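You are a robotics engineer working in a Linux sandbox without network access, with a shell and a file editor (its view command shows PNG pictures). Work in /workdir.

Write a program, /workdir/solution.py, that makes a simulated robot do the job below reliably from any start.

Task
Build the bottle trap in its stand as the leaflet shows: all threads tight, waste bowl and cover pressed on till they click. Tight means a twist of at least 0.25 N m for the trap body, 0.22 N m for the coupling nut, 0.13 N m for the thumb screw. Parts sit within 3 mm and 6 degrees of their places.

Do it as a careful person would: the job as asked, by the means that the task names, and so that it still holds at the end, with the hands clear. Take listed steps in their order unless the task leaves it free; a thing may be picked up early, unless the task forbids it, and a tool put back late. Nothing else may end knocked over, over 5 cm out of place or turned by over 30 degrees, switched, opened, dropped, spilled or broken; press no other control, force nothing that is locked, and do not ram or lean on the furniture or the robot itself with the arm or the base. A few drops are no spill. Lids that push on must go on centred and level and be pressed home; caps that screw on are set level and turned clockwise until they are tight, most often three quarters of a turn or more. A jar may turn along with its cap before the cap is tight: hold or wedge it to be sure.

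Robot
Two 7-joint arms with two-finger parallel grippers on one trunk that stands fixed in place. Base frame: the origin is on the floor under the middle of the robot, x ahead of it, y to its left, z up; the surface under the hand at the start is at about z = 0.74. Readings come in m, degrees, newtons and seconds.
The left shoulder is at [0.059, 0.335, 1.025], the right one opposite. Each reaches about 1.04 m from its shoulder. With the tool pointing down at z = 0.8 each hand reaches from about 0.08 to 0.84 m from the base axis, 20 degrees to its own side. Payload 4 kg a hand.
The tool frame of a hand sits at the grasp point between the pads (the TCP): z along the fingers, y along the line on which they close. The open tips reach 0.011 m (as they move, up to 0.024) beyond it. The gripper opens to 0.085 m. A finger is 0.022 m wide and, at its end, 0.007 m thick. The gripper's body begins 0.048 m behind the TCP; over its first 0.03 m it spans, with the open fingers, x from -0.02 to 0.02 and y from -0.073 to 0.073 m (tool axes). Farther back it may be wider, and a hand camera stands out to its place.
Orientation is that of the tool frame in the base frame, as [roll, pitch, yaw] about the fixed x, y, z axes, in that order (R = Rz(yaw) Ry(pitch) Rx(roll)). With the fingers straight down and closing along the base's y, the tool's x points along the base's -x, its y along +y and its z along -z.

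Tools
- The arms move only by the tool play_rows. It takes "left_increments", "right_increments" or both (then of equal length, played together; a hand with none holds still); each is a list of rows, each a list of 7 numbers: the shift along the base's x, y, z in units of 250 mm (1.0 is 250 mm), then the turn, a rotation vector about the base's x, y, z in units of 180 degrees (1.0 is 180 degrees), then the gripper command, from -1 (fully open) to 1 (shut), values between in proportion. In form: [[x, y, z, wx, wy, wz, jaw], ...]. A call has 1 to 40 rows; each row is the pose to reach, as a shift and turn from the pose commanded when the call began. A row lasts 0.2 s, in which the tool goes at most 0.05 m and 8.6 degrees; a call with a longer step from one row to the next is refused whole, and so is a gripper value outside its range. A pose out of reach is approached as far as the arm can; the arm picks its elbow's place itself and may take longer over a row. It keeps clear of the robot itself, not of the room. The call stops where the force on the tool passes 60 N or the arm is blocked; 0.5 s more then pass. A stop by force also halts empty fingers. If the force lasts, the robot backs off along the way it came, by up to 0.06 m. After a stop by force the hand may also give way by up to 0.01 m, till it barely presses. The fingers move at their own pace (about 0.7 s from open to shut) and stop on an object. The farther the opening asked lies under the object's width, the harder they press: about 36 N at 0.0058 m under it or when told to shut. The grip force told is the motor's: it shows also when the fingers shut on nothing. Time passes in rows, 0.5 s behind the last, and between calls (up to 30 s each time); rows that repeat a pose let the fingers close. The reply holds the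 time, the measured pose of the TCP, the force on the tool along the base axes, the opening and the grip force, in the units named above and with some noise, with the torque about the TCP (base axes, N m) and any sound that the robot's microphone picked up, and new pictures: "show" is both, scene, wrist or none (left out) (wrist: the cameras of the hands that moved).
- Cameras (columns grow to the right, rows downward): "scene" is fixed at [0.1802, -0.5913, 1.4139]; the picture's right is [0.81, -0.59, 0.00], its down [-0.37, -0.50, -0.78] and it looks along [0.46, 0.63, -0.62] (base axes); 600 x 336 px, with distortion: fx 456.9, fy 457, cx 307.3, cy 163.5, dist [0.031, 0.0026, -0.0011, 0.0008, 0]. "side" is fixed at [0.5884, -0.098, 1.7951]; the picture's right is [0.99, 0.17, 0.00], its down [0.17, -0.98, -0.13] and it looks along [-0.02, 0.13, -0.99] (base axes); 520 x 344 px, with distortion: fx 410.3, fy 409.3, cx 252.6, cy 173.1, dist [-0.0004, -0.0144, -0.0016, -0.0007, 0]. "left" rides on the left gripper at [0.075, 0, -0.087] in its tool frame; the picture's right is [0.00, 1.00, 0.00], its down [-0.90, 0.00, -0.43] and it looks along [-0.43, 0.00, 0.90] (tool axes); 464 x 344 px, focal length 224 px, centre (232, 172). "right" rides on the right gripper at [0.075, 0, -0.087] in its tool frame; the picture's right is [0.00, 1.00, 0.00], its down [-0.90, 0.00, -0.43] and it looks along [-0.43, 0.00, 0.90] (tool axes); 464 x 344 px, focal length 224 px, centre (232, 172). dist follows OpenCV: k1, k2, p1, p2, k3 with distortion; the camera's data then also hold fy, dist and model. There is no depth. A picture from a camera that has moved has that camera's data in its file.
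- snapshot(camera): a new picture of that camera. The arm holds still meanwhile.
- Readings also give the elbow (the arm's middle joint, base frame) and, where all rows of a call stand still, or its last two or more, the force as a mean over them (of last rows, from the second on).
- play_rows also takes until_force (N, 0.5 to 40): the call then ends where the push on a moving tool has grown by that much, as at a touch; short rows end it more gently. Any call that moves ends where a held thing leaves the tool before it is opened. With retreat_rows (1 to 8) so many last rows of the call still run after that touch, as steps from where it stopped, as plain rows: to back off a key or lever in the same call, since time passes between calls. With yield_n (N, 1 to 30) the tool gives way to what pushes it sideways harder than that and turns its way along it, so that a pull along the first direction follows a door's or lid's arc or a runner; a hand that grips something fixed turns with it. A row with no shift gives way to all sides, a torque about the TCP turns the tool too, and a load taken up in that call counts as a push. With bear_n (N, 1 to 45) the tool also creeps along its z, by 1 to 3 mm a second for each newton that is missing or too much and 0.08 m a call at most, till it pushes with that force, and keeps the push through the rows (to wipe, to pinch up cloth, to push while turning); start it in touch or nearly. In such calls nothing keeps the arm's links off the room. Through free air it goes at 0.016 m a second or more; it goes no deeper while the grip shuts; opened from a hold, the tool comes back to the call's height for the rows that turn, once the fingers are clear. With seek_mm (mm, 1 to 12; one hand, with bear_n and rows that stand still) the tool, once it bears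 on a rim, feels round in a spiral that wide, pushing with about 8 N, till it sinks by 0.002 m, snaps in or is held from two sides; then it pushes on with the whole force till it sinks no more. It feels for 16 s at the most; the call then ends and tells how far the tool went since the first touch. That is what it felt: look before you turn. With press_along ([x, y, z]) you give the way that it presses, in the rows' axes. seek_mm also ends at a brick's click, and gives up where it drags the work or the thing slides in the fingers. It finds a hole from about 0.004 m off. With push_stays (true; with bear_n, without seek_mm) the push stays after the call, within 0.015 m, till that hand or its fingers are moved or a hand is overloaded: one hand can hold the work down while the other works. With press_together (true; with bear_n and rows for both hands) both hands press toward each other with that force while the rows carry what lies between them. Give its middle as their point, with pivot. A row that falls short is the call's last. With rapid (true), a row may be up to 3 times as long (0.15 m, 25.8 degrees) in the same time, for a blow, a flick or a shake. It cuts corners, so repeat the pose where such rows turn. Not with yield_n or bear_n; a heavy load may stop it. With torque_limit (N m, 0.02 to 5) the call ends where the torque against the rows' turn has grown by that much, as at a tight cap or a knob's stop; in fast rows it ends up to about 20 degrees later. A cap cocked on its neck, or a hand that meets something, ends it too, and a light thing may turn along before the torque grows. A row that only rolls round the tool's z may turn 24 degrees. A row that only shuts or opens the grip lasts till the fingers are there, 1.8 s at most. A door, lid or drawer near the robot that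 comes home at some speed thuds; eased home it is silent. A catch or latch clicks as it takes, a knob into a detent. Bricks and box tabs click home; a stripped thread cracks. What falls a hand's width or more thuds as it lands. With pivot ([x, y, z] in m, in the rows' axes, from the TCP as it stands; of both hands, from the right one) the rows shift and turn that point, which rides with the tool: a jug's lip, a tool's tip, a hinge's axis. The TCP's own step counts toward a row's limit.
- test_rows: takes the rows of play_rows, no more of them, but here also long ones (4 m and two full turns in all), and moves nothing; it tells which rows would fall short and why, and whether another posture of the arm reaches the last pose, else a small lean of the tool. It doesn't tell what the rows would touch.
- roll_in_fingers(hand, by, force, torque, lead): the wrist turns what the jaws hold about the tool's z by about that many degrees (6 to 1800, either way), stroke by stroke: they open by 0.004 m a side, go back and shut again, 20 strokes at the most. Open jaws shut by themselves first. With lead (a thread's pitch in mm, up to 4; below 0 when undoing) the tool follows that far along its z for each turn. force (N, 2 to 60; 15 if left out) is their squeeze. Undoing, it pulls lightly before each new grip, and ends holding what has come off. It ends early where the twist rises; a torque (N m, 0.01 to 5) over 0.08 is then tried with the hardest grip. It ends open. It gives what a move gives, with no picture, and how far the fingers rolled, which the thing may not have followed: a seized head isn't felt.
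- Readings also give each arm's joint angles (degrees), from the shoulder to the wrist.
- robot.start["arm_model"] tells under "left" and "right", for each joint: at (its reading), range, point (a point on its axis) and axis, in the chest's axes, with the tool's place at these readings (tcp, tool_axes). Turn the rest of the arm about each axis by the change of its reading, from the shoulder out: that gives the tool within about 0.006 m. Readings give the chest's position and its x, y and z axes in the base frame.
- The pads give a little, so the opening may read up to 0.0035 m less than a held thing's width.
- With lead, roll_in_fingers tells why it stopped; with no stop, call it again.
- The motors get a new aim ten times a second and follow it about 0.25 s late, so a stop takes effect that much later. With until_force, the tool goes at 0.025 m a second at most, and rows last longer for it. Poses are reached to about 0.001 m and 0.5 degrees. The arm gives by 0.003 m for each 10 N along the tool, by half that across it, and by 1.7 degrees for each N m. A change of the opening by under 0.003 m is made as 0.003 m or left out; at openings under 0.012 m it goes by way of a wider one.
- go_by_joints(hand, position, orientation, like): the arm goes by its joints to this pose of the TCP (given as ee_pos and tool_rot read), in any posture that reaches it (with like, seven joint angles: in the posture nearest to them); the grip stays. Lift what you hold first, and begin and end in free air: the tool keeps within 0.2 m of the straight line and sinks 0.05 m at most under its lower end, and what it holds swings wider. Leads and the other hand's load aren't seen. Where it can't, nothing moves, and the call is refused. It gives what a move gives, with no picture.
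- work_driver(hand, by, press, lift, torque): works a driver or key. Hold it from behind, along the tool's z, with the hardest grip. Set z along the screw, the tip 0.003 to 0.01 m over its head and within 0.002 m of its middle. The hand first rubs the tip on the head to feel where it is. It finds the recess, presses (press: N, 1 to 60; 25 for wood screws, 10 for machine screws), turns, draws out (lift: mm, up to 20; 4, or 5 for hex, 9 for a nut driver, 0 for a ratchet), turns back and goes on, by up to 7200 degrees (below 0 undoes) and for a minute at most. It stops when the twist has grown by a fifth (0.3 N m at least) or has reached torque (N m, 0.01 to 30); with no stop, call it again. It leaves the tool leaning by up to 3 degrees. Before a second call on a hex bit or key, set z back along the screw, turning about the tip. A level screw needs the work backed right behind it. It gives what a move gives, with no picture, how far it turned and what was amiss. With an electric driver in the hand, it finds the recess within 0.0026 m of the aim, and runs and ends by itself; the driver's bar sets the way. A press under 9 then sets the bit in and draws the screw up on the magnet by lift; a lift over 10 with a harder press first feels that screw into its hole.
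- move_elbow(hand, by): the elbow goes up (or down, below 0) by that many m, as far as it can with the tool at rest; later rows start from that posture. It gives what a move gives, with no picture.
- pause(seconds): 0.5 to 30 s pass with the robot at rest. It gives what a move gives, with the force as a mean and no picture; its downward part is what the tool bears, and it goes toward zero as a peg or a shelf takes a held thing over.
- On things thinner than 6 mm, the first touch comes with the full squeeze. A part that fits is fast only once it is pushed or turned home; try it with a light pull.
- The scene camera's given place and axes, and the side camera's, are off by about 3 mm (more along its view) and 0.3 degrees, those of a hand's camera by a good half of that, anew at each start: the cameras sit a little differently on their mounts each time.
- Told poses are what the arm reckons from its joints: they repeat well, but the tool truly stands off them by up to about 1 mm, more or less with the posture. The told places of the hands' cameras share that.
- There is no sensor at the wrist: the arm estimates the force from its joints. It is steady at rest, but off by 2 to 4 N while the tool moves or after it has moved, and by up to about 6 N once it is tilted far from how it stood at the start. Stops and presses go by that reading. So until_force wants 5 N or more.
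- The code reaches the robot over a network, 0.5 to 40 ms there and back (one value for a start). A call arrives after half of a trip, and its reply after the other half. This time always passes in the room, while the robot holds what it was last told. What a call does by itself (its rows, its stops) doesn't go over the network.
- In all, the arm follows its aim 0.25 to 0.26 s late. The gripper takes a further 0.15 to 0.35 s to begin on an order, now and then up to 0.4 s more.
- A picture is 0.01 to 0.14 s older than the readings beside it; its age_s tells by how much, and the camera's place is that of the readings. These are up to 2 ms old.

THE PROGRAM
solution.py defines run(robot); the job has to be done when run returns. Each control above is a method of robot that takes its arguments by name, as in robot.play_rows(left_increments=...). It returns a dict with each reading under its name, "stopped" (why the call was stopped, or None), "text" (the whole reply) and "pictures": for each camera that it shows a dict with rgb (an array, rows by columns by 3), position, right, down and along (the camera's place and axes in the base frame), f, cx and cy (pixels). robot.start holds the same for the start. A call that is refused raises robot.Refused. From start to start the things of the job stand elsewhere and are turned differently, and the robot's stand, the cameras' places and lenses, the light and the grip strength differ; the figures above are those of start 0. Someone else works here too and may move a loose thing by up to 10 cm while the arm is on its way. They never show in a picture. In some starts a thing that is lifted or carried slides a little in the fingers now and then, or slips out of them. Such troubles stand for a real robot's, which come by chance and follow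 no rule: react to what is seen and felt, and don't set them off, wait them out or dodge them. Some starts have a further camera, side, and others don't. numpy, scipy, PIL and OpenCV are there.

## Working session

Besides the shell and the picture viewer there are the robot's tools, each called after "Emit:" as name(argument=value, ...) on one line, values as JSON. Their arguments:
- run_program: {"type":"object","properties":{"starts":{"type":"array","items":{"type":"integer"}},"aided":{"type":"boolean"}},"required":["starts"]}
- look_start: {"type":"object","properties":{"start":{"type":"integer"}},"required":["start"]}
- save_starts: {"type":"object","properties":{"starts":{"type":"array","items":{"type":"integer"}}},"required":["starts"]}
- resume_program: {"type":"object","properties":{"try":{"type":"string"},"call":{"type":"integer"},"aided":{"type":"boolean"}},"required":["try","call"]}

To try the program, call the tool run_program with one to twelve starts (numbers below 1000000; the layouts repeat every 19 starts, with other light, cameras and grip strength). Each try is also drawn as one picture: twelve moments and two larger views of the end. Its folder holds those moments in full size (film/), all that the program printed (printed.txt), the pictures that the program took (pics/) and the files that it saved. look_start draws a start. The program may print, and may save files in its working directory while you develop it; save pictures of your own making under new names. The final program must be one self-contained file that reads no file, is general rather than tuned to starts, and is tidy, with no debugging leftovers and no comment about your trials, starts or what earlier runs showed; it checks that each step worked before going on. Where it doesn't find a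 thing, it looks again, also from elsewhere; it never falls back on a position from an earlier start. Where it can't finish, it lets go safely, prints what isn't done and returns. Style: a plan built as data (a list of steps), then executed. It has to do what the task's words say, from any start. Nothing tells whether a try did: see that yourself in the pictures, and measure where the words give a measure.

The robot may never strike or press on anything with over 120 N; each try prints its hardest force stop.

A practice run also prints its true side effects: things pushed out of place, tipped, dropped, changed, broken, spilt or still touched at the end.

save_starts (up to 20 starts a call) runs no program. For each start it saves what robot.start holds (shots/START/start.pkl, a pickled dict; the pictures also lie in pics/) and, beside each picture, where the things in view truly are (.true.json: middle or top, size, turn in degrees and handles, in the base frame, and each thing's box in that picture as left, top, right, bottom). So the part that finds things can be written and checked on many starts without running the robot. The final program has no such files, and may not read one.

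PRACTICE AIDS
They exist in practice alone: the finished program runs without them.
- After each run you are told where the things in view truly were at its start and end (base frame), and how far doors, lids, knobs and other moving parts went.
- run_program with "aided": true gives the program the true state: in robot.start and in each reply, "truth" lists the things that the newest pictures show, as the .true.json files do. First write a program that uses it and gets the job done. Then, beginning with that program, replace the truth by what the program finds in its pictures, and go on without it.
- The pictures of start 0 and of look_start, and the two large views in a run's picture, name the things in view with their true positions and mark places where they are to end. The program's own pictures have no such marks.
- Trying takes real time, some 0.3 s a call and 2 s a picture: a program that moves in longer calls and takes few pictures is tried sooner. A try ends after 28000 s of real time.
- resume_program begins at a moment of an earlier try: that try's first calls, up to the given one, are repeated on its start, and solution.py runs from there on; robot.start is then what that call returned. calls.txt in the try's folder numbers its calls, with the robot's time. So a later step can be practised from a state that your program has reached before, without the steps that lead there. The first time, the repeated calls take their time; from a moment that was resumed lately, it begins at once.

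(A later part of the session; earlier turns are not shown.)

```bash
cd /workdir && head -c 29000 src/g_job.py
```

```text
# ---------------------------------------------------------------- handling

FITTING_PITCHES = (0, 3, -3, 6, -6, 9, -9, 13, -13, 18, -18, 25, -25)
RAISING_PITCHES = (40, -40, 50, -50, 60, -60, 70, -70)
CARRYING_PITCHES = (90, -90, 75, -75, 105, -105, 60, -60, 120, -120, 45, -45)
CAMERA_DIP = -0.5        # the camera's side of the hand may not point down more than this beside the tower
SPINS = np.arange(0, 360, 15)
SLIDES = np.array(list(itertools.product(range(-6, 7), (-1.5, 0, 1.5), range(-4, 15))))  # mm along and across the pads, and down
SLIDE_DOUBTS = 0.004 * (np.sum(SLIDES[:, :2] ** 2, 1) + np.abs(SLIDES[:, 2]) + np.minimum(SLIDES[:, 2], 0) ** 2)
NUDGES = [np.eye(4)] + [shift(*size * MM * turn(EZ, side)[:, 0]) for size, step in ((1, 90), (2, 45))
                        for side in range(0, 360, step)]
SHOVE = 45 * MM
KEY_NUDGES = [frame(turn(EZ, spin)) for spin in (3, -3, 7, -7)]


class TowerMoved(Trouble):
    """The stand is not where it was last seen."""


class Lost(Trouble):
    """A search of the whole table has not turned a part up."""


@dataclass(frozen=True)
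class Way:
    """How a part can be taken to a goal, and how awkward that is."""

    cost: float
    hand: Arm
    grasp: Grasp
    goal: np.ndarray


class Handler:
    """Both arms and what they know: looking, travelling, picking up and putting down."""

    def __init__(self, robot):
        self.hands = [Arm(robot, side) for side in ("left", "right")]
        self.scene, self.last_seen, self.used_grips = None, {}, []

    # -- getting about

    def above(self, hand, pose, relief, ceiling):
        """The pose, moved up or down so that the hand and its load just pass over everything."""
        for _ in range(2):
            points = apply(pose, hand.cloud())
            pose = hand.leaned(shift(z=max(ceiling - points[:, 2].min(), relief.lack(points))) @ pose)
        return pose

    def travel(self, hand, goal, down=True):
        """Goes up, across to above the goal and, unless told not to, straight to it."""
        relief, ceiling = self.scene.relief(), self.scene.top() + 20 * MM
        start, end = (self.above(hand, pose, relief, ceiling) for pose in (hand.aim, goal))
        start = start if start[2, 3] > hand.aim[2, 3] else hand.aim
        end = end if end[2, 3] > goal[2, 3] or not down else hand.leaned(goal)
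        path = [max(pose, self.above(hand, pose, relief, ceiling), key=lambda option: option[2, 3])
                for pose in hand.swing(start, end)]
        path = [hand.aim, start, *path] + [hand.leaned(goal)] * down
        hand.follow([pose for a, b in zip(path, path[1:]) if max(gap(a, b)) > 1e-4 for pose in hand.line(a, b, 0.048)])

    def park(self, hand):
        spot = np.array([0.43, 0.54 * hand.outward, 1.09])
        if np.linalg.norm(hand.aim[:3, 3] - spot) > 0.02:
            self.travel(hand, hand.rolled(frame(DOWN, spot), np.clip(hand.posture(hand.aim)[2], -100, 100)))
        hand.unwind()

    def other(self, hand):
        return self.hands[hand is self.hands[0]]

    # -- looking

    def look_round(self, hand, point):
        """Takes pictures to four sides from high above a point."""
        self.park(self.other(hand))
        pose = frame(DOWN, (point[0], point[1], max(self.scene.board[2, 3] + 0.21, self.scene.top() + 0.04)))
        views = []
        for roll in np.array([135, 45, -45, -135]) * np.copysign(1, hand.posture(hand.aim)[2]):
            self.travel(hand, hand.rolled(pose, roll))
            views.append(hand.look())
        return views

    def find_board(self):
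        """Finds the board and the stand from high up; returns each hand's pictures."""
        views = {hand: [] for hand in self.hands}
        level = TABLE_HEIGHT + BOARD_THICKNESS
        for x, y, yaw in ((0.54, 0.2, 0), (0.46, 0.28, 25), (0.6, 0.2, 180)):
            for hand in self.hands:
                goal = frame(tool_rotation(yaw * hand.outward), (x, y * hand.outward, level + 0.36))
                hand.follow(hand.swing(hand.aim, hand.leaned(goal)))
                views[hand].append(hand.look())
            seen = sum(views.values(), [])
            board_score, board = find_slab(BOARD, seen, ground_grid((0.6, 0, level), (0.4, 0.6), 5 * MM))
            stand_score, stand = find_slab(STAND, seen, ground_grid(board[:3, 3], (0.25, 0.4), 4 * MM))
            if board_score > 0.3 and stand_score > 0.5:
                board[2, 3] = stand[2, 3] = level
                self.scene = Scene(board, stand)
                self.scene.poses[PIPE] = stand
                return views
        raise Trouble("the board and the stand are not to be seen")

    def survey(self):
        """Finds everything, and on the way how each camera sits and how high each hand truly is."""
        views, found = self.find_board(), {}
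        for hand in self.hands:
            views[hand] += self.look_round(hand, self.scene.board[:3, 3] + 0.19 * hand.outward * EY)
            hand.tint = np.median([view.tint for view in views[hand]], 0)
            landmarks = [(FIXTURES, self.scene.board), (STAND.shape, self.scene.stand)]
            hand.mount = hand.mount @ rough_mount(views[hand], landmarks)
            for _ in range(2):
                hand.mount, landmarks = calibrate(views[hand], landmarks, hand.mount)
            found[hand] = [pose for _, pose in landmarks]
        board, stand = (blend(*pair, 0.5) for pair in zip(*found.values()))
        for hand in self.hands:
            offset = (stand - found[hand][1])[:3, 3] * (1, 1, 0)
            hand.correct(offset)
            for view in views[hand]:
                view.move(offset)
        self.scene, seen = Scene(board, stand), sum(views.values(), [])
        missing = self.scene.search(PARTS, seen, margin=0.12, afar=False)
        self.scene.map_backdrop(seen)
        if missing:
            self.search(missing)
        for hand in self.hands[::-1]:
            self.feel_board(hand, views[hand][-1])

    def feel_board(self, hand, view):
        """Touches a bare spot of the board, which tells the height of the finger tips."""
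        hand.opening = 0.03
        relief, level = self.scene.relief(), self.scene.board[2, 3] + tip_reach(hand.opening)
        spots = self.spots(self.scene.board[:3, 3] + 0.15 * hand.outward * EY)
        poses = (frame(tool_rotation(yaw), (*spot[:2], level + MM)) for spot in spots for yaw in (90, -90, 0, 180))
        pose = next((pose for pose in poses
                     if hand.effort(pose) < 3 and relief.room(apply(pose, hand.cloud())) > 10 * MM), None)
        if pose is None:
            raise Trouble("there is no bare spot on the board")
        self.park(self.other(hand))
        self.travel(hand, shift(z=0.02) @ pose)
        if not hand.feel(shift(z=-0.015) @ pose, 6, 1.5 * MM) or abs(hand.pose[2, 3] - level) > 8 * MM:
            raise Trouble("the board is not where it was seen")
        error = hand.pose[2, 3] - level
        hand.correct(-error * EZ)
        hand.mount = inverse(view.told) @ shift(z=error) @ view.told @ hand.mount
        hand.rise(0.03)

    def search(self, items):
        """Looks for parts: round where they were last, then over the whole board and beside it."""
        middle = self.scene.board[:3, 3]
        self.last_seen.update({item: self.scene.poses[item] for item in items if item in self.scene.poses})
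        points = [self.last_seen[item][:3, 3] for item in items if item in self.last_seen][:1]
        points += [middle + (x, y * side, 0) for x, y in ((0, 0.19), (0.06, 0.33)) for side in (1, -1)]
        views = []
        for point in points:
            views += self.look_round(min(self.hands, key=lambda hand: np.linalg.norm(hand.shoulder - point)), point)
            items = self.scene.search(items, views, bar=0.55 if point is points[-1] else 0.7)
            if not items:
                return
        raise Lost("not to be seen: " + ", ".join(item.name for item in items))

    def confirm(self, view, item, neighbours=True):
        """Checks that the part, and those round it, are still where they were, as far as a new picture shows them."""
        scene, lost = self.scene, []
        for part, pose in scene.poses.items():
            near = neighbours and part not in scene.built and np.linalg.norm((pose - scene.poses[item])[:3, 3]) < 0.2
            others = scene.others(part)
            if (near or part is item) and view.shown(part, pose, others) > (0.3 if part is item else 0.8):
                score, found = track(part, pose, [view], others, 6 * MM, (6, 6, 0.5, 0.3, 0.3, 0.3 if part is CUP else 3))
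                if score < 0.62 * scene.scores[part]:
                    lost.append(part)
                elif part is item:
                    scene.poses[item] = found
        if lost:
            self.search(lost)
            for part in lost:
                scene.scores[part] *= 0.85 if gap(scene.poses[part], self.last_seen[part])[0] < 4 * MM else 1
            raise Trouble("moved: " + ", ".join(part.name for part in lost))

    # -- choosing a grip

    def spots(self, near):
        """Points all over the board, the nearest first."""
        spots = apply(self.scene.board, ground_grid((0, 0, 0), BOARD_HALF_SIZE - 0.035, 0.0275).reshape(-1, 3))
        return sorted(spots, key=lambda spot: np.linalg.norm(spot - near))

    def ring_grasps(self, ring, pose, anyhow):
        """Ways to hold the ring at this pose: for fitting it, or just anyhow."""
        slopes = [(spin, angle_between(pose[:3, :3] @ turn(EZ, spin)[:, 1], EZ) - 90) for spin in SPINS]
        if anyhow:
            return [replace(wall_pinch(ring, ring.height / 2 - depth * MM, spin, pitch, side, slope + lean),
                            cost=0.05 * abs(pitch) + 0.05 * abs(lean) + 0.03 * abs(slope) - 0.7 * depth)
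                    for spin, slope in slopes for side in (1, -1) for depth in (1.5, 4)
                    for pitch, lean in itertools.product((0, 20, -20, 40, -40), (0, 20, -20))]
        slopes = [(spin, abs(slope)) for spin, slope in slopes if abs(slope) < 22]
        if ring.soft:
            grip = max(ring.grip - 0.6 * sum(part is ring for part, _, _ in self.used_grips), 0.7) * MM
            return [replace(wall_pinch(ring, grip, spin, pitch, side), cost=0.4 * abs(pitch) + 0.1 * slope)
                    for pitch in FITTING_PITCHES[:9] for spin, slope in slopes for side in (1, -1)]
        to_rails = heading(pose[:3, 1]) - heading(self.scene.board[:3, 0])
        return [replace(clasp(ring.width * MM, ring.grip * MM, spin, pitch),
                        cost=0.15 * abs(pitch) + 0.1 * slope + 6 * (abs(wrap(to_rails + spin, 180)) > 38))
                for pitch in FITTING_PITCHES for spin, slope in slopes]

    def grasps(self, item, pose, anyhow=False):
        """Ways to hold the part at this pose with the fingers closing on the level: for fitting it, or just anyhow."""
        if item.is_ring:
            return self.ring_grasps(item, pose, anyhow)
        width, grip = item.width * MM, item.grip * MM
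        down = heading(-pose[2, :3]) if pose[2, 2] < 0.999 else 0
        spins = [spin for spin in down + SPINS if abs(pose[2, :3] @ turn(EZ, spin)[:, 1]) < 0.1]
        pitches = FITTING_PITCHES + (35, -35, 45, -45) * anyhow
        if pose[2, 2] < -0.9:
            width, flipped = item.span(0, item.foot_grip * MM) * MM, frame(turn(EY, 180))
            return [Grasp(flipped @ clasp(width, -item.foot_grip * MM, -spin, pitch).tool, width, 0.3 * abs(pitch))
                    for pitch in (pitches if anyhow else pitches[:7]) for spin in spins]
        grasps = [replace(clasp(width, grip, spin, pitch), cost=0.15 * abs(pitch))
                  for pitch in pitches for spin in spins if is_upright(pose)]
        if pose[2, 2] > 0.97 or not (anyhow or item in (BODY, SCREW)):
            return grasps

        def depth_below(height):
            point = apply(pose, EZ * height)
            return point[2] - (self.scene.top(item) if self.scene.on_tower(pose) else self.scene.floor(point)) - 2 * MM

        holds = [(width, grip - item.proud * MM, 0), (width, grip, 0.5)]
        if anyhow:
            holds += [(item.span(middle, 12 * MM) * MM, middle - PAD_HALF_WIDTH, 20 * abs(middle - item.height / 2))
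                      for middle in np.arange(0, item.height + 2 * MM, 4 * MM)
                      if item.span(middle, 12 * MM) < item.span(middle, 5 * MM) + 1]
        for width, height, cost in holds:
            grasps += [replace(clasp(width, height, down + 180 * (pitch < 0), pitch, depth_below(height + PAD_HALF_WIDTH)),
                               cost=cost + 0.03 * abs(abs(pitch) - (90 if anyhow else 45)))
                       for pitch in (CARRYING_PITCHES if anyhow else RAISING_PITCHES)]
        if anyhow and abs(pose[2, 2]) < 0.4 and item.height + JAW_ROOM < FULL_OPENING:
            ways = itertools.product((0, 8, -8, 20, -20, 40, -40), (3, -0.5), (0, 3.5, -3.5, 7, -7), (1, -1))
            grasps += [replace(end_pinch(item.height, down + lean, past_axis * MM, aside * MM, side),
                               cost=3 + 0.03 * abs(lean) - 0.3 * past_axis + 0.1 * abs(aside))
                       for lean, past_axis, aside, side in ways]
        return grasps

    def choose(self, item, pose, goals, lift=0.0, anyhow=False):
        """The handiest way to take the part from the pose to one of the goals and the lift above it, or None."""
        scene = self.scene
        at_part, at_goal = (scene.relief(item, *scene.built * (scene.on_tower(place) and is_upright(place)))
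                            for place in (pose, goals[0]))

        def crowding(relief, place, grasp):
            room = relief.room(apply(place @ grasp.tool, hand_cloud(grasp.opening)))
            if room < 3 * MM:
                return 9.0 if room and item in scene.fallen else np.inf
            return 0.25 * (relief.MARGINS[0] - room) / MM

        def repeats(hand, grasp):
            return sum(part is item and user is hand and gap(used.tool, grasp.tool)[1] < 20
                       for part, user, used in self.used_grips)

        def snags(grasp):
            fingers = apply(grasp.tool, hand_cloud(grasp.width + JAW_ROOM / 2))
            fingers = fingers[np.linalg.norm(fingers - item.shape.middle, axis=1) < item.shape.reach + 0.02]
            return any(item.shape.contains(fingers + height * place[2, :3]).any()
                       for height in np.arange(0, item.height, 6 * MM) for place in (pose, goals[0]))

        grasps = [grasp for grasp in self.grasps(item, pose, anyhow) if grasp.tool[2, 0] > CAMERA_DIP or not scene.on_tower(goals[0])]
        tools, ends = np.reshape([grasp.tool for grasp in grasps], (-1, 4, 4)), np.array([goals, shift(z=lift) @ goals])
        options = [(grasp.cost + effort + repeats(hand, grasp), hand, grasp)
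                   for hand in self.hands for grasp, effort in zip(grasps, hand.effort(pose @ tools))]
        best, least = None, np.inf
        for cost, hand, grasp in sorted(options, key=lambda option: option[0]):
            if cost >= least:
                break
            efforts = hand.effort(ends @ grasp.tool).max(0)
            efforts += scene.on_tower(goals[0]) * np.maximum((ends[0] @ grasp.tool)[:, 0, 0], 0)
            cost += crowding(at_part, pose, grasp) if cost + efforts.min() < least else 0
            if cost + efforts.min() >= least or snags(grasp):
                continue
            for index in np.argsort(efforts)[:40]:
                total = cost + efforts[index]
                total += crowding(at_goal, goals[index], grasp) if total < least else 0
                if total < least:
                    best, least = Way(total, hand, grasp, goals[index]), total
        return best

    # -- picking up and putting down

    def pick(self, item, way):
        """Goes to the part, looks again, grips it and lifts it."""
        scene, hand, grasp = self.scene, way.hand, way.grasp
        self.used_grips.append((item, hand, grasp))
        self.park(self.other(hand))
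        hand.opening = grasp.opening
        self.travel(hand, scene.poses[item] @ grasp.tool, down=False)
        self.confirm(hand.look(), item)
        tool = scene.poses[item] @ grasp.tool
        hover = apply(scene.poses[item], item.shape.cloud)[:, 2].max() + 20 * MM - apply(tool, hand.cloud())[:, 2].min()
        hand.move(hand.leaned(shift(z=hover) @ tool))
        self.confirm(hand.look(), item, neighbours=False)
        tool = scene.poses[item] @ grasp.tool
        hand.settle(hand.leaned(shift(z=hover - 15 * MM) @ tool))
        if hand.feel(tool, step=4 * MM) and hand.pose[2, 3] > tool[2, 3] + MM:
            self.withdraw(hand)
            if not scene.on_tower(scene.poses[item]):
                self.search([item])
            raise Trouble(f"the fingers met something beside the {item.name}")
        hand.settle(tool)
        self.last_seen[item] = scene.poses.pop(item)
        hand.grip(item, grasp.width)
        in_hand, middle = inverse(hand.pose) @ self.last_seen[item], EZ * apply(grasp.tool, EZ * tip_reach(grasp.width))[2]
        in_hand[1, 3] += apply(inverse(grasp.tool), middle)[1] - apply(in_hand, middle)[1]
        hand.held, hand.in_hand = item, in_hand
        hand.rise(0.03, 0.01)

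    def check_held(self, hand, view):
        """Measures how the part sits in the fingers."""
        item = hand.held
        if not hand.holds():
            raise Trouble(f"the {item.name} has left the fingers")
        pose, axes = view.tool @ hand.in_hand, view.tool[:3, :3]
        tips = apply(view.tool, EZ * tip_reach(hand.width))
        slides = SLIDES @ [unit(np.cross(axes[:, 1], EZ)), axes[:, 1], -EZ] * MM
        unseen = np.abs(unit(slides) @ unit(tips - view.eye)) > 0.9
        slack = (1, 1, 0.7, 3 if item.soft else 0.3, 0.4, 0.5)
        firm = fit(item.shape, pose, [view], slack, radius=3, axes=axes, centre=tips)
        finds = [(max(agreement(item, firm, [view])[0], CONVINCING) + 0.03, firm)]
        for tilt in (0,) if item is SCREW else (0, 4, -4, 8, -8) if item.soft else (0, 4, -4, 9, -9, 16, -16):
            tilted = turned_about(pose, tips, turn(axes[:, 0 if item.soft else 1], tilt))
            best = np.argmax(agreement(item, tilted, [view], (), slides) - SLIDE_DOUBTS - unseen)
            slid = fit(item.shape, shift(*slides[best]) @ tilted, [view], slack, radius=3, axes=axes, centre=tips)
            finds.append((agreement(item, slid, [view])[0] - SLIDE_DOUBTS[best] - (0.003 if item.soft else 0.008) * abs(tilt), slid))
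        pose = max(finds, key=lambda find: find[0])[1]
        hand.in_hand = inverse(view.tool) @ (keyed(pose, [view]) if item is CUP else pose)

    def withdraw(self, hand):
        """Opens the fingers a little and lifts them clear."""
        if hand.force[2] > 4:
            hand.play([shift(z=0.3 * MM) @ hand.pose])
        if hand.opening < hand.width - MM or hand.width < MM:
            hand.set_opening(hand.width + JAW_ROOM)
        lack = self.scene.relief().lack(apply(hand.aim, hand.cloud()))
        if lack > 0:
            hand.rise(lack + 10 * MM, 0.02)

    def let_go(self, hand, pose=None):
        """Opens the fingers and lifts them over the part, which stays at the pose."""
        self.scene.poses[hand.held] = self.last_seen[hand.held] = hand.load if pose is None else pose
        hand.held = None
        self.withdraw(hand)

    def put_down(self, hand, goal):
        """Sets the held part down at the goal."""
        self.travel(hand, goal @ inverse(hand.in_hand), down=False)
        self.check_held(hand, hand.look())
        tool = goal @ inverse(hand.in_hand)
        hand.move(hand.leaned(shift(z=12 * MM) @ tool))
        hand.feel(shift(z=-4 * MM) @ tool, 6, 1.5 * MM)
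        self.let_go(hand, goal)

    def put_away(self, hand):
        """Finds a place for the held part and sets it down there, the way up that it came."""
        item, relief, cloud = hand.held, self.scene.relief(), hand_cloud(hand.held_width + JAW_ROOM)

        def cost(place):
            tool = place @ inverse(hand.in_hand)
            return hand.effort(tool) - relief.room(apply(tool, cloud)) / MM

        near = self.scene.board[:3, 3] + 0.2 * hand.outward * EY
        self.put_down(hand, min(itertools.islice(self.free_places(item, self.last_seen[item], near), 150), key=cost))

    def free_places(self, item, pose, near):
        """Poses on the board at which the part has room when it is this way up, the nearest to a point first."""
        relief, rest = self.scene.relief(item), frame(pose[:3, :3])
        rest = shift(*-apply(rest, item.shape.middle)[:2], -apply(rest, item.shape.cloud)[:, 2].min()) @ rest
        for spot in self.spots(near):
            for spin in SPINS[::2]:
                place = frame(turn(EZ, spin), spot) @ rest
                points = apply(place, item.shape.samples)
                if relief.room(points + 2 * MM * EZ) > 10 * MM and self.scene.floor(points).min() > spot[2] - MM:
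                    yield place

    def relocate(self, item, drawback, upright=False):
        """Carries a part to a free place with a small drawback, or stands it up there; returns whether it could."""
        pose = self.scene.poses[item]
        if not self.choose(item, pose, [pose], anyhow=True):
            return False
        places = self.free_places(item, np.eye(4) if upright else pose, pose[:3, 3])
        places = ((drawback(place), place) for place in places)
        places = sorted(itertools.islice((pair for pair in places if pair[0] < np.inf), 80), key=lambda pair: pair[0])
        finger_room = shift(z=12 * MM * (upright and item.is_ring))
        for first in range(0, len(places), 10):
            way = self.choose(item, pose, [finger_room @ place for _, place in places[first:first + 10]], anyhow=True)
            if way:
                self.pick(item, way)
                self.put_down(way.hand, way.goal)
                self.search([item])
                return True
        return False

    def shove(self, item):
        """Pushes a part toward free room with the shut fingers, a ring also from within; returns whether there was a way to."""
        scene, fist, options = self.scene, hand_cloud(0.0), []
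        if scene.on_tower(scene.poses[item]):
            return False
        points = apply(scene.poses[item], item.shape.cloud)
        with_it, without_it, middle = scene.relief(), scene.relief(item), points.mean(0)
        for along in (turn(EZ, spin)[:, 0] for spin in SPINS):
            goal = middle + SHOVE * along
            off_the_edge = scene.floor(goal + 0.02 * along) < scene.board[2, 3] - MM and along[0] < 0.3
            if off_the_edge or not all(without_it.room(points + share * SHOVE * along + 0.01 * EZ) for share in (0.5, 1)):
                continue
            spread = (points - middle) @ along
            leads = [spread.min() - 18 * MM] + [spread.max() - 20 * MM] * item.is_ring
            for lead, share, yaw, pitch in itertools.product(leads, (0.3, 0.55, 0.8), SPINS[::3], (0, 20, -20, 40, -40)):
                height = points[:, 2].min() + share * np.ptp(points[:, 2]) + PAD_HALF_WIDTH * np.sin(np.radians(abs(pitch)))
                tips = (*(middle + lead * along)[:2], height)
                start = frame(tool_rotation(yaw, pitch), tips) @ shift(z=-tip_reach(0.0))
                path = np.array([shift(*length * along) @ start for length in np.linspace(0, SHOVE + 10 * MM, 4)])
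                cost = 3 * share + 0.03 * abs(pitch) - 60 * np.linalg.norm((goal - scene.stand[:3, 3])[:2])
                options += [(cost + hand.effort(path).max(), hand, path) for hand in self.hands]
        for cost, hand, path in sorted(options, key=lambda option: option[0]):
            if cost < np.inf and with_it.room(apply(path[0], fist)) and all(without_it.room(apply(pose, fist)) for pose in path):
                self.park(self.other(hand))
                hand.opening = 0.0
                self.travel(hand, shift(z=np.ptp(points[:, 2]) + 0.02) @ path[0])
                if not hand.feel(path[0], step=4 * MM):
                    hand.feel(path[-1], 12, 4 * MM)
                hand.move(blend(hand.pose, path[0], 0.2))
                hand.rise(item.shape.reach * 2)
                self.search([item])
                return True
        return False

    def turn_over(self, item):
        """Takes a part that stands on its head by its foot and sets it down with the other hand; returns whether it could."""
        way = self.choose(item, self.scene.poses[item], [self.scene.poses[item]])
        if way:
            self.pick(item, way)
            self.pass_on(way.hand, self.other(way.hand), item.width * MM, clasp(item.width * MM, item.grip * MM).tool)
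            self.last_seen[item] = np.eye(4)
            self.park(self.other(way.hand))
            self.put_away(self.other(way.hand))
            self.scene.fallen.discard(item)
            self.search([item])
        return bool(way)

    def pass_on(self, giver, taker, width, grasp):
        """Holds a part out to the other hand, which takes it from the far end with its fingers crosswise."""
        item, height = giver.held, max(1.1, self.scene.top() + 0.13)
        self.travel(giver, frame(tool_rotation(90 * giver.outward, -90), (0.47, 0.02 * giver.outward, height)))
        self.check_held(giver, giver.look())
        tool = min((giver.load @ frame(turn(EZ, heading(giver.in_hand[0, :3]) + side)) @ grasp for side in (90, -90)),
                   key=lambda tool: taker.effort(tool) - tool[0, 0])
        taker.opening = min(width + 2 * JAW_ROOM, FULL_OPENING)
        self.travel(taker, tool @ shift(z=-0.1))
        taker.settle(tool @ shift(z=-0.04))
        taker.feel(tool, step=4 * MM)
        taker.grip(item, width)
        taker.held, taker.in_hand, giver.held = item, inverse(taker.pose) @ giver.load, None
        giver.set_opening(giver.width + 2 * JAW_ROOM)
        giver.move(giver.aim @ shift(z=-0.1))
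        self.park(giver)

    def gauge(self, hand, place, ledge):
        """Touches the ledge beside a hole with the held part, which tells how far it sticks out of the fingers."""
        tool = shift(z=ledge - place[2, 3]) @ place @ shift(x=6 * MM) @ inverse(hand.in_hand)
        hand.settle(hand.leaned(shift(z=15 * MM) @ tool))
        if not hand.feel(shift(z=-14 * MM) @ tool, 6, 1.5 * MM):
            raise Trouble(f"the {hand.held.name} does not reach down as far as it should")
        hand.in_hand = hand.in_hand @ shift(z=ledge - hand.load[2, 3])
        hand.rise(3 * MM)

    def lower(self, hand, place, rim, nudges, press_on):
        """Lowers the held part by feel, with each nudge in turn; returns whether it got to its place."""
        home = place[2, 3] + min(15 * MM, (rim - place[2, 3]) / 2)
        for nudge in nudges:
            tool = place @ nudge @ inverse(hand.in_hand)
            hand.settle(hand.leaned(shift(z=rim + 2.5 * MM - place[2, 3]) @ tool))
            hand.feel(shift(z=-press_on) @ tool, step=2 * MM)
            if hand.load[2, 3] < home:
                return True
            hand.rise(rim + 3 * MM - hand.load[2, 3], 0.01)
        return False

    def line_up(self, hand, goal, rim, find_base):
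        """Looks at the held part and at the rim from beside it, then brings the part over the rim."""
        def hover(base):
            return shift(z=rim + 8 * MM - (base @ goal)[2, 3]) @ base @ goal @ inverse(hand.in_hand)

        over = hover(find_base())
        aside = shift(*(-55 * MM * unit(over[:3, 0] * (1, 1, 0)))) @ over
        lack = max(self.scene.relief(*self.scene.built).lack(apply(aside, hand.cloud())), 10 * MM)
        if gap(hand.aim, over)[0] < 0.02:
            hand.move(hand.leaned(shift(z=lack) @ over))
            hand.move(hand.leaned(shift(z=lack) @ aside))
        else:
            self.travel(hand, shift(z=lack) @ aside)
        view = hand.look()
        self.check_held(hand, view)
        base = find_base([view], [(hand.held.shape, view.tool @ hand.in_hand)])
        hand.move(hand.leaned(shift(z=lack) @ hover(base)))
        hand.move(hand.leaned(hover(base)))
        return base @ goal
```

```bash
cd /workdir && tail -c +29001 src/g_job.py; cat log.py; cat sm.sh
```

```text
# ---- dev logging
import pickle,time,traceback,sys
np.set_printoptions(suppress=True,precision=2,linewidth=220)
TRUTH={};LOG=open('log.txt','w');CLK=[0,0];VIEWS=[];DEPTH=[0]
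def log(*a): print('%4d %6.1f'%(CLK[1],CLK[0]),'  '*DEPTH[0],*a,file=LOG,flush=True)
class Spy:
    def __init__(s,r):
        s._r=r;s.start=r.start;s.Refused=r.Refused
        for t in r.start.get('truth') or []: TRUTH[t['name']]=t
    def __getattr__(s,n):
        f=getattr(s._r,n)
        def g(**k):
            o=f(**k);CLK[1]+=1;CLK[0]=o.get('clock',CLK[0])
            for t in o.get('truth') or []: TRUTH[t['name']]=t
            ex=[l for l in o.get('text','').split('\n') if l.startswith('heard')]
            if o.get('stopped') or ex or n=='move_elbow': log('!',n,str(o.get('stopped'))[:110],*ex)
            return o
        return g
def mm(P): return np.round(P[:3,3]*1000,1)
def tstr(it):
    t=TRUTH.get({'stand':'trap stand'}.get(it.name,it.name))
    if not t: return ''
    c=np.array(t['centre'])
    if it is BODY and t['tilt']<20: c=c-turn(EZ,t['yaw'])[:,0]*0.02
    return 'TRUE %s yaw %s tilt %s z %s'%(np.round(c[:2]*1000),t['yaw'],t['tilt'],t['foot_top_z'])
def pstr(P): return '%s yaw %.1f tilt %.1f'%(mm(P),heading(P[:3,0]),angle_between(P[:3,2],EZ))
def hstr(h): return '%s %s F%s T%s w %.1f g %.0f'%(h.side[0],mm(h.pose),h.force,h.torque,h.width*1000,h.squeeze)
def wrapm(cls,name,before=None,after=None):
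    f=getattr(cls,name)
    def g(*a,**k):
        if before: log(name,before(*a,**k))
        DEPTH[0]+=1
        try: r=f(*a,**k)
        finally: DEPTH[0]-=1
        if after:
            m=after(r,*a,**k)
            if m: log(name+':',m)
        return r
    setattr(cls,name,g)
LAST={}
_track,_agree,_fit=track,agreement,fit
def track(item,*a,**k):
    r=_track(item,*a,**k);LAST[item.name]=r;return r
def agreement(item,*a,**k):
    r=_agree(item,*a,**k);LAST['score']=r;return r
def fit(*a,**k):
    r=_fit(*a,**k);LAST['fit']=r;return r
def _look(r,h):
    VIEWS.append(dict(side=h.side,call=CLK[1],rgb=np.uint8(h.robot._last['rgb']) if 0 else None,told=r.told,tool=r.tool,w=r.opening,mount=h.mount,tint=h.tint,f=r.focal,c=r.centre,truth=dict(TRUTH),
      held=h.held and h.held.name,in_hand=h.in_hand,poses={i.name:p for i,p in BUILDER[0].scene.poses.items()} if BUILDER[0].scene else {},stand=BUILDER[0].scene and BUILDER[0].scene.stand,board=BUILDER[0].scene and BUILDER[0].scene.board))
    return ''
BUILDER=[None]
wrapm(Handler,'__init__',after=lambda r,s,rb:BUILDER.__setitem__(0,s))
wrapm(Arm,'look',after=_look)
wrapm(Handler,'survey',after=lambda r,s:'\n'+'\n'.join('      %-14s %.2f %s %s'%(i.name,s.scene.scores[i],pstr(p),tstr(i)) for i,p in s.scene.poses.items())+'\n stand '+pstr(s.scene.stand)+tstr(STAND))
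wrapm(Handler,'feel_board',after=lambda r,s,h,v:'%s %.2f'%(h.side,h.correction[2]*1000))
wrapm(Handler,'search',before=lambda s,i:[x.name for x in i],after=lambda r,s,i:[(x.name,pstr(s.scene.poses[x]),tstr(x)) for x in i])
wrapm(Handler,'confirm',after=lambda r,s,v,i,**k:'%.2f/%.2f %s %s'%(LAST.get(i.name,[0])[0],s.scene.scores[i],pstr(s.scene.poses[i]),tstr(i)))
wrapm(Handler,'pick',before=lambda s,i,w:'%s %s pitch %.0f w %.0f cost %.1f posture %s -> %s'%(i.name,w.hand.side,angle_between(w.grasp.tool[:3,2],-EZ),w.grasp.width*1000,w.cost,np.array(w.hand.posture(s.scene.poses[i]@w.grasp.tool)),np.array(w.hand.posture(w.goal@w.grasp.tool))))
wrapm(Handler,'check_held',before=None,after=lambda r,s,h,v:'in hand %s axis %s | %s %s'%(mm(h.in_hand),h.in_hand[:3,2]*57.3,pstr(v.tool@h.in_hand),tstr(h.held)))
wrapm(Handler,'let_go',before=lambda s,h,p=None:' part '+pstr(h.pose@h.in_hand))
wrapm(Arm,'settle',after=lambda r,h,g:SET.append((CLK[1],gap(h.pose,g)[0]*1000)));SET=[]
wrapm(Handler,'turn_over',before=lambda s,i:'#### '+i.name)
wrapm(Handler,'shove',before=lambda s,i:'#### '+i.name,after=lambda r,s,i:'#### '+str(r))
wrapm(Builder,'level_ring',before=lambda *a:'')
wrapm(Handler,'relocate',before=lambda s,i,*a,**k:(i.name,k))
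wrapm(Arm,'feel',after=lambda r,h,g,*a,**k:(r or h.held) and '%s %s goal %s %s'%(r,hstr(h),mm(g),'foot %.1f'%((h.pose@h.in_hand)[2,3]*1000) if h.held else ''))
wrapm(Builder,'find_tower',after=lambda r,s,g,v=None,o=():v and 'shown %.2f stand %.2f yaw %.1f/%s | %s %.2f %s %s'%(v[0].shown(STAND,r,[*s.scene.others(),*o]),LAST.get('stand',[0])[0],heading(r[:3,0]),TRUTH.get('trap stand',{}).get('yaw'),g.name,_agree(g,LAST['fit'],v,[*s.scene.others(g),*o])[0],pstr(LAST['fit']),tstr(g)))
wrapm(Builder,'inspect',after=lambda r,s,h,i:'%s %.2f %s vs %s %s'%(r,LAST['score'][0],pstr(LAST['fit']),mm(s.scene.poses[i]),tstr(i)))
wrapm(Builder,'stroke',after=lambda r,s,h,st:'twist %.2f left %.0f %s yaw %.1f'%(r,s.degrees_left(st),hstr(h),heading(h.pose[:3,0])))
wrapm(Builder,'examine',after=lambda r,s,h,st:'%s %.2f/%.2f %s %s'%(st.part in s.scene.built,LAST['score'][0],s.scene.scores[st.part],pstr(s.scene.poses[st.part]) if st.part in s.scene.poses else 'ABSENT',tstr(st.part)))
wrapm(Builder,'recover',before=lambda s,st,t:'#### '+repr(t))
wrapm(Builder,'put_away',before=lambda s,h:h.held.name)
wrapm(Arm,'grip',after=lambda r,h,i,w:i not in BUILDER[0].scene.built and hstr(h))
STATES={}
def snap(b,st):
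    sc=b.scene;nm=lambda d:{i.name:v for i,v in d.items()}
    STATES[CLK[1]]=dict(step=[i for i,s in enumerate(PLAN) if s is st][0],board=sc.board,stand=sc.stand,poses=nm(sc.poses),scores=nm(sc.scores),built=[i.name for i in sc.built],backdrop=np.float16(sc.backdrop),last=nm(b.last_seen),
        hands=[{k:getattr(h,k) for k in ('correction','mount','tint','aim','opening','clicked','held_width')} for h in b.hands],start={k:v for k,v in START[0].items() if k not in('pictures','truth','text')})
    return '==== '+st.part.name
def restore(b,S):
    BY={p.name:p for p in PARTS};nm=lambda d:{BY[i]:v for i,v in d.items()}
    sc=b.scene=Scene(S['board'],S['stand']);sc.poses,sc.scores,sc.built,sc.backdrop,b.last_seen=nm(S['poses']),nm(S['scores']),[BY[n] for n in S['built']],np.float64(S['backdrop']),nm(S['last'])
    for h,d in zip(b.hands,S['hands']): h.__dict__.update(d)
START=[None];RESUME=None
_follow=Arm.follow
def follow(h,poses):
    try: _follow(h,poses)
    except Trouble as e:
        k=int(np.argmin([gap(h.pose,p)[0] for p in poses]))
        log('SHORT',hstr(h),'near',k,len(poses),mm(poses[k]),'gap',np.array(gap(h.pose,poses[k]))*(1000,1),'posture',np.array(h.posture(poses[k])),'last',mm(poses[-1]),np.array(h.posture(poses[-1])),'q',h.joints,'elbow',h.elbow,'z',h.pose[:3,2],[l for l in h.reply['text'].split('\n') if not l.startswith(('clock','left','right','chest','truth'))][:3]);raise
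Arm.follow=follow
wrapm(Builder,'bear_and_roll',after=lambda r,s,h,st,p,pc:'push %.0f left %.0f %s %s'%(p*1000,s.degrees_left(st),hstr(h),tyaw(h,'thumb screw','waste strainer','waste bowl') if p>0.005 else ''))
wrapm(Builder,'bears_twist',after=lambda r,s,h,st:str(r))
wrapm(Builder,'wring',before=lambda s,st:str(tyaw(s.hands[0],'thumb screw','waste strainer','waste bowl')))
PLAN=[replace(st,skill=Builder.wring) if st.skill.__name__=='wring' else st for st in PLAN]
def tyaw(hand,*names):
    if not TRUTH: return ''
    o=hand.robot.snapshot(camera='scene')
    return [TRUTH[n]['yaw'] for n in names]
for n in ('place','press','screw','wring'):
    old=getattr(Builder,n);wrapm(Builder,n,before=snap);getattr(Builder,n).__name__=n
    PLAN=[replace(st,skill=getattr(Builder,n)) if st.skill is old else st for st in PLAN]
_run=run
def run(robot):
    global PLAN
    try:
        if RESUME:
            o=robot.pause(seconds=0.5);robot.start.update({**RESUME['start'],**o});PLAN0=PLAN
            def survey(b): restore(b,RESUME);[h.rest() for h in b.hands]
            Handler.survey=survey;_snap=RESUME['step']
            for i in range(_snap): PLAN[i]=replace(PLAN[i],skill=lambda *a:None)
        START[0]=robot.start;_run(Spy(robot))
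    except Exception as e:
        log(traceback.format_exc());print('EXC',repr(e))
    finally: log('settle',np.round([e for _,e in SET],1));pickle.dump(VIEWS,open('views.pkl','wb'));pickle.dump(STATES,open('states.pkl','wb'))
#!/bin/bash
# usage: sm.sh RUN[_startS] : troubles of each start
for d in runs/$1*; do echo "== $d: $(tail -1 $d/calls.txt | cut -d' ' -f1,2) | $(tail -1 $d/printed.txt | cut -c1-60)"; grep -a '####\|relocate\|Traceback\|search:\|examine:' $d/log.txt | grep -av 'recover.*(the held thing left the tool)' | sed -E 's/^ *([0-9]+) +[0-9.]+ +/\1 /; s/recover #### //; s/Trouble|the (left|right) hand did not arrive|stopped in row [0-9]+|; the commanded pose.*|[()]|'"'"'//g; s/ +/ /g' | cut -c1-${W:-135} | head -${N:-40}; done
```

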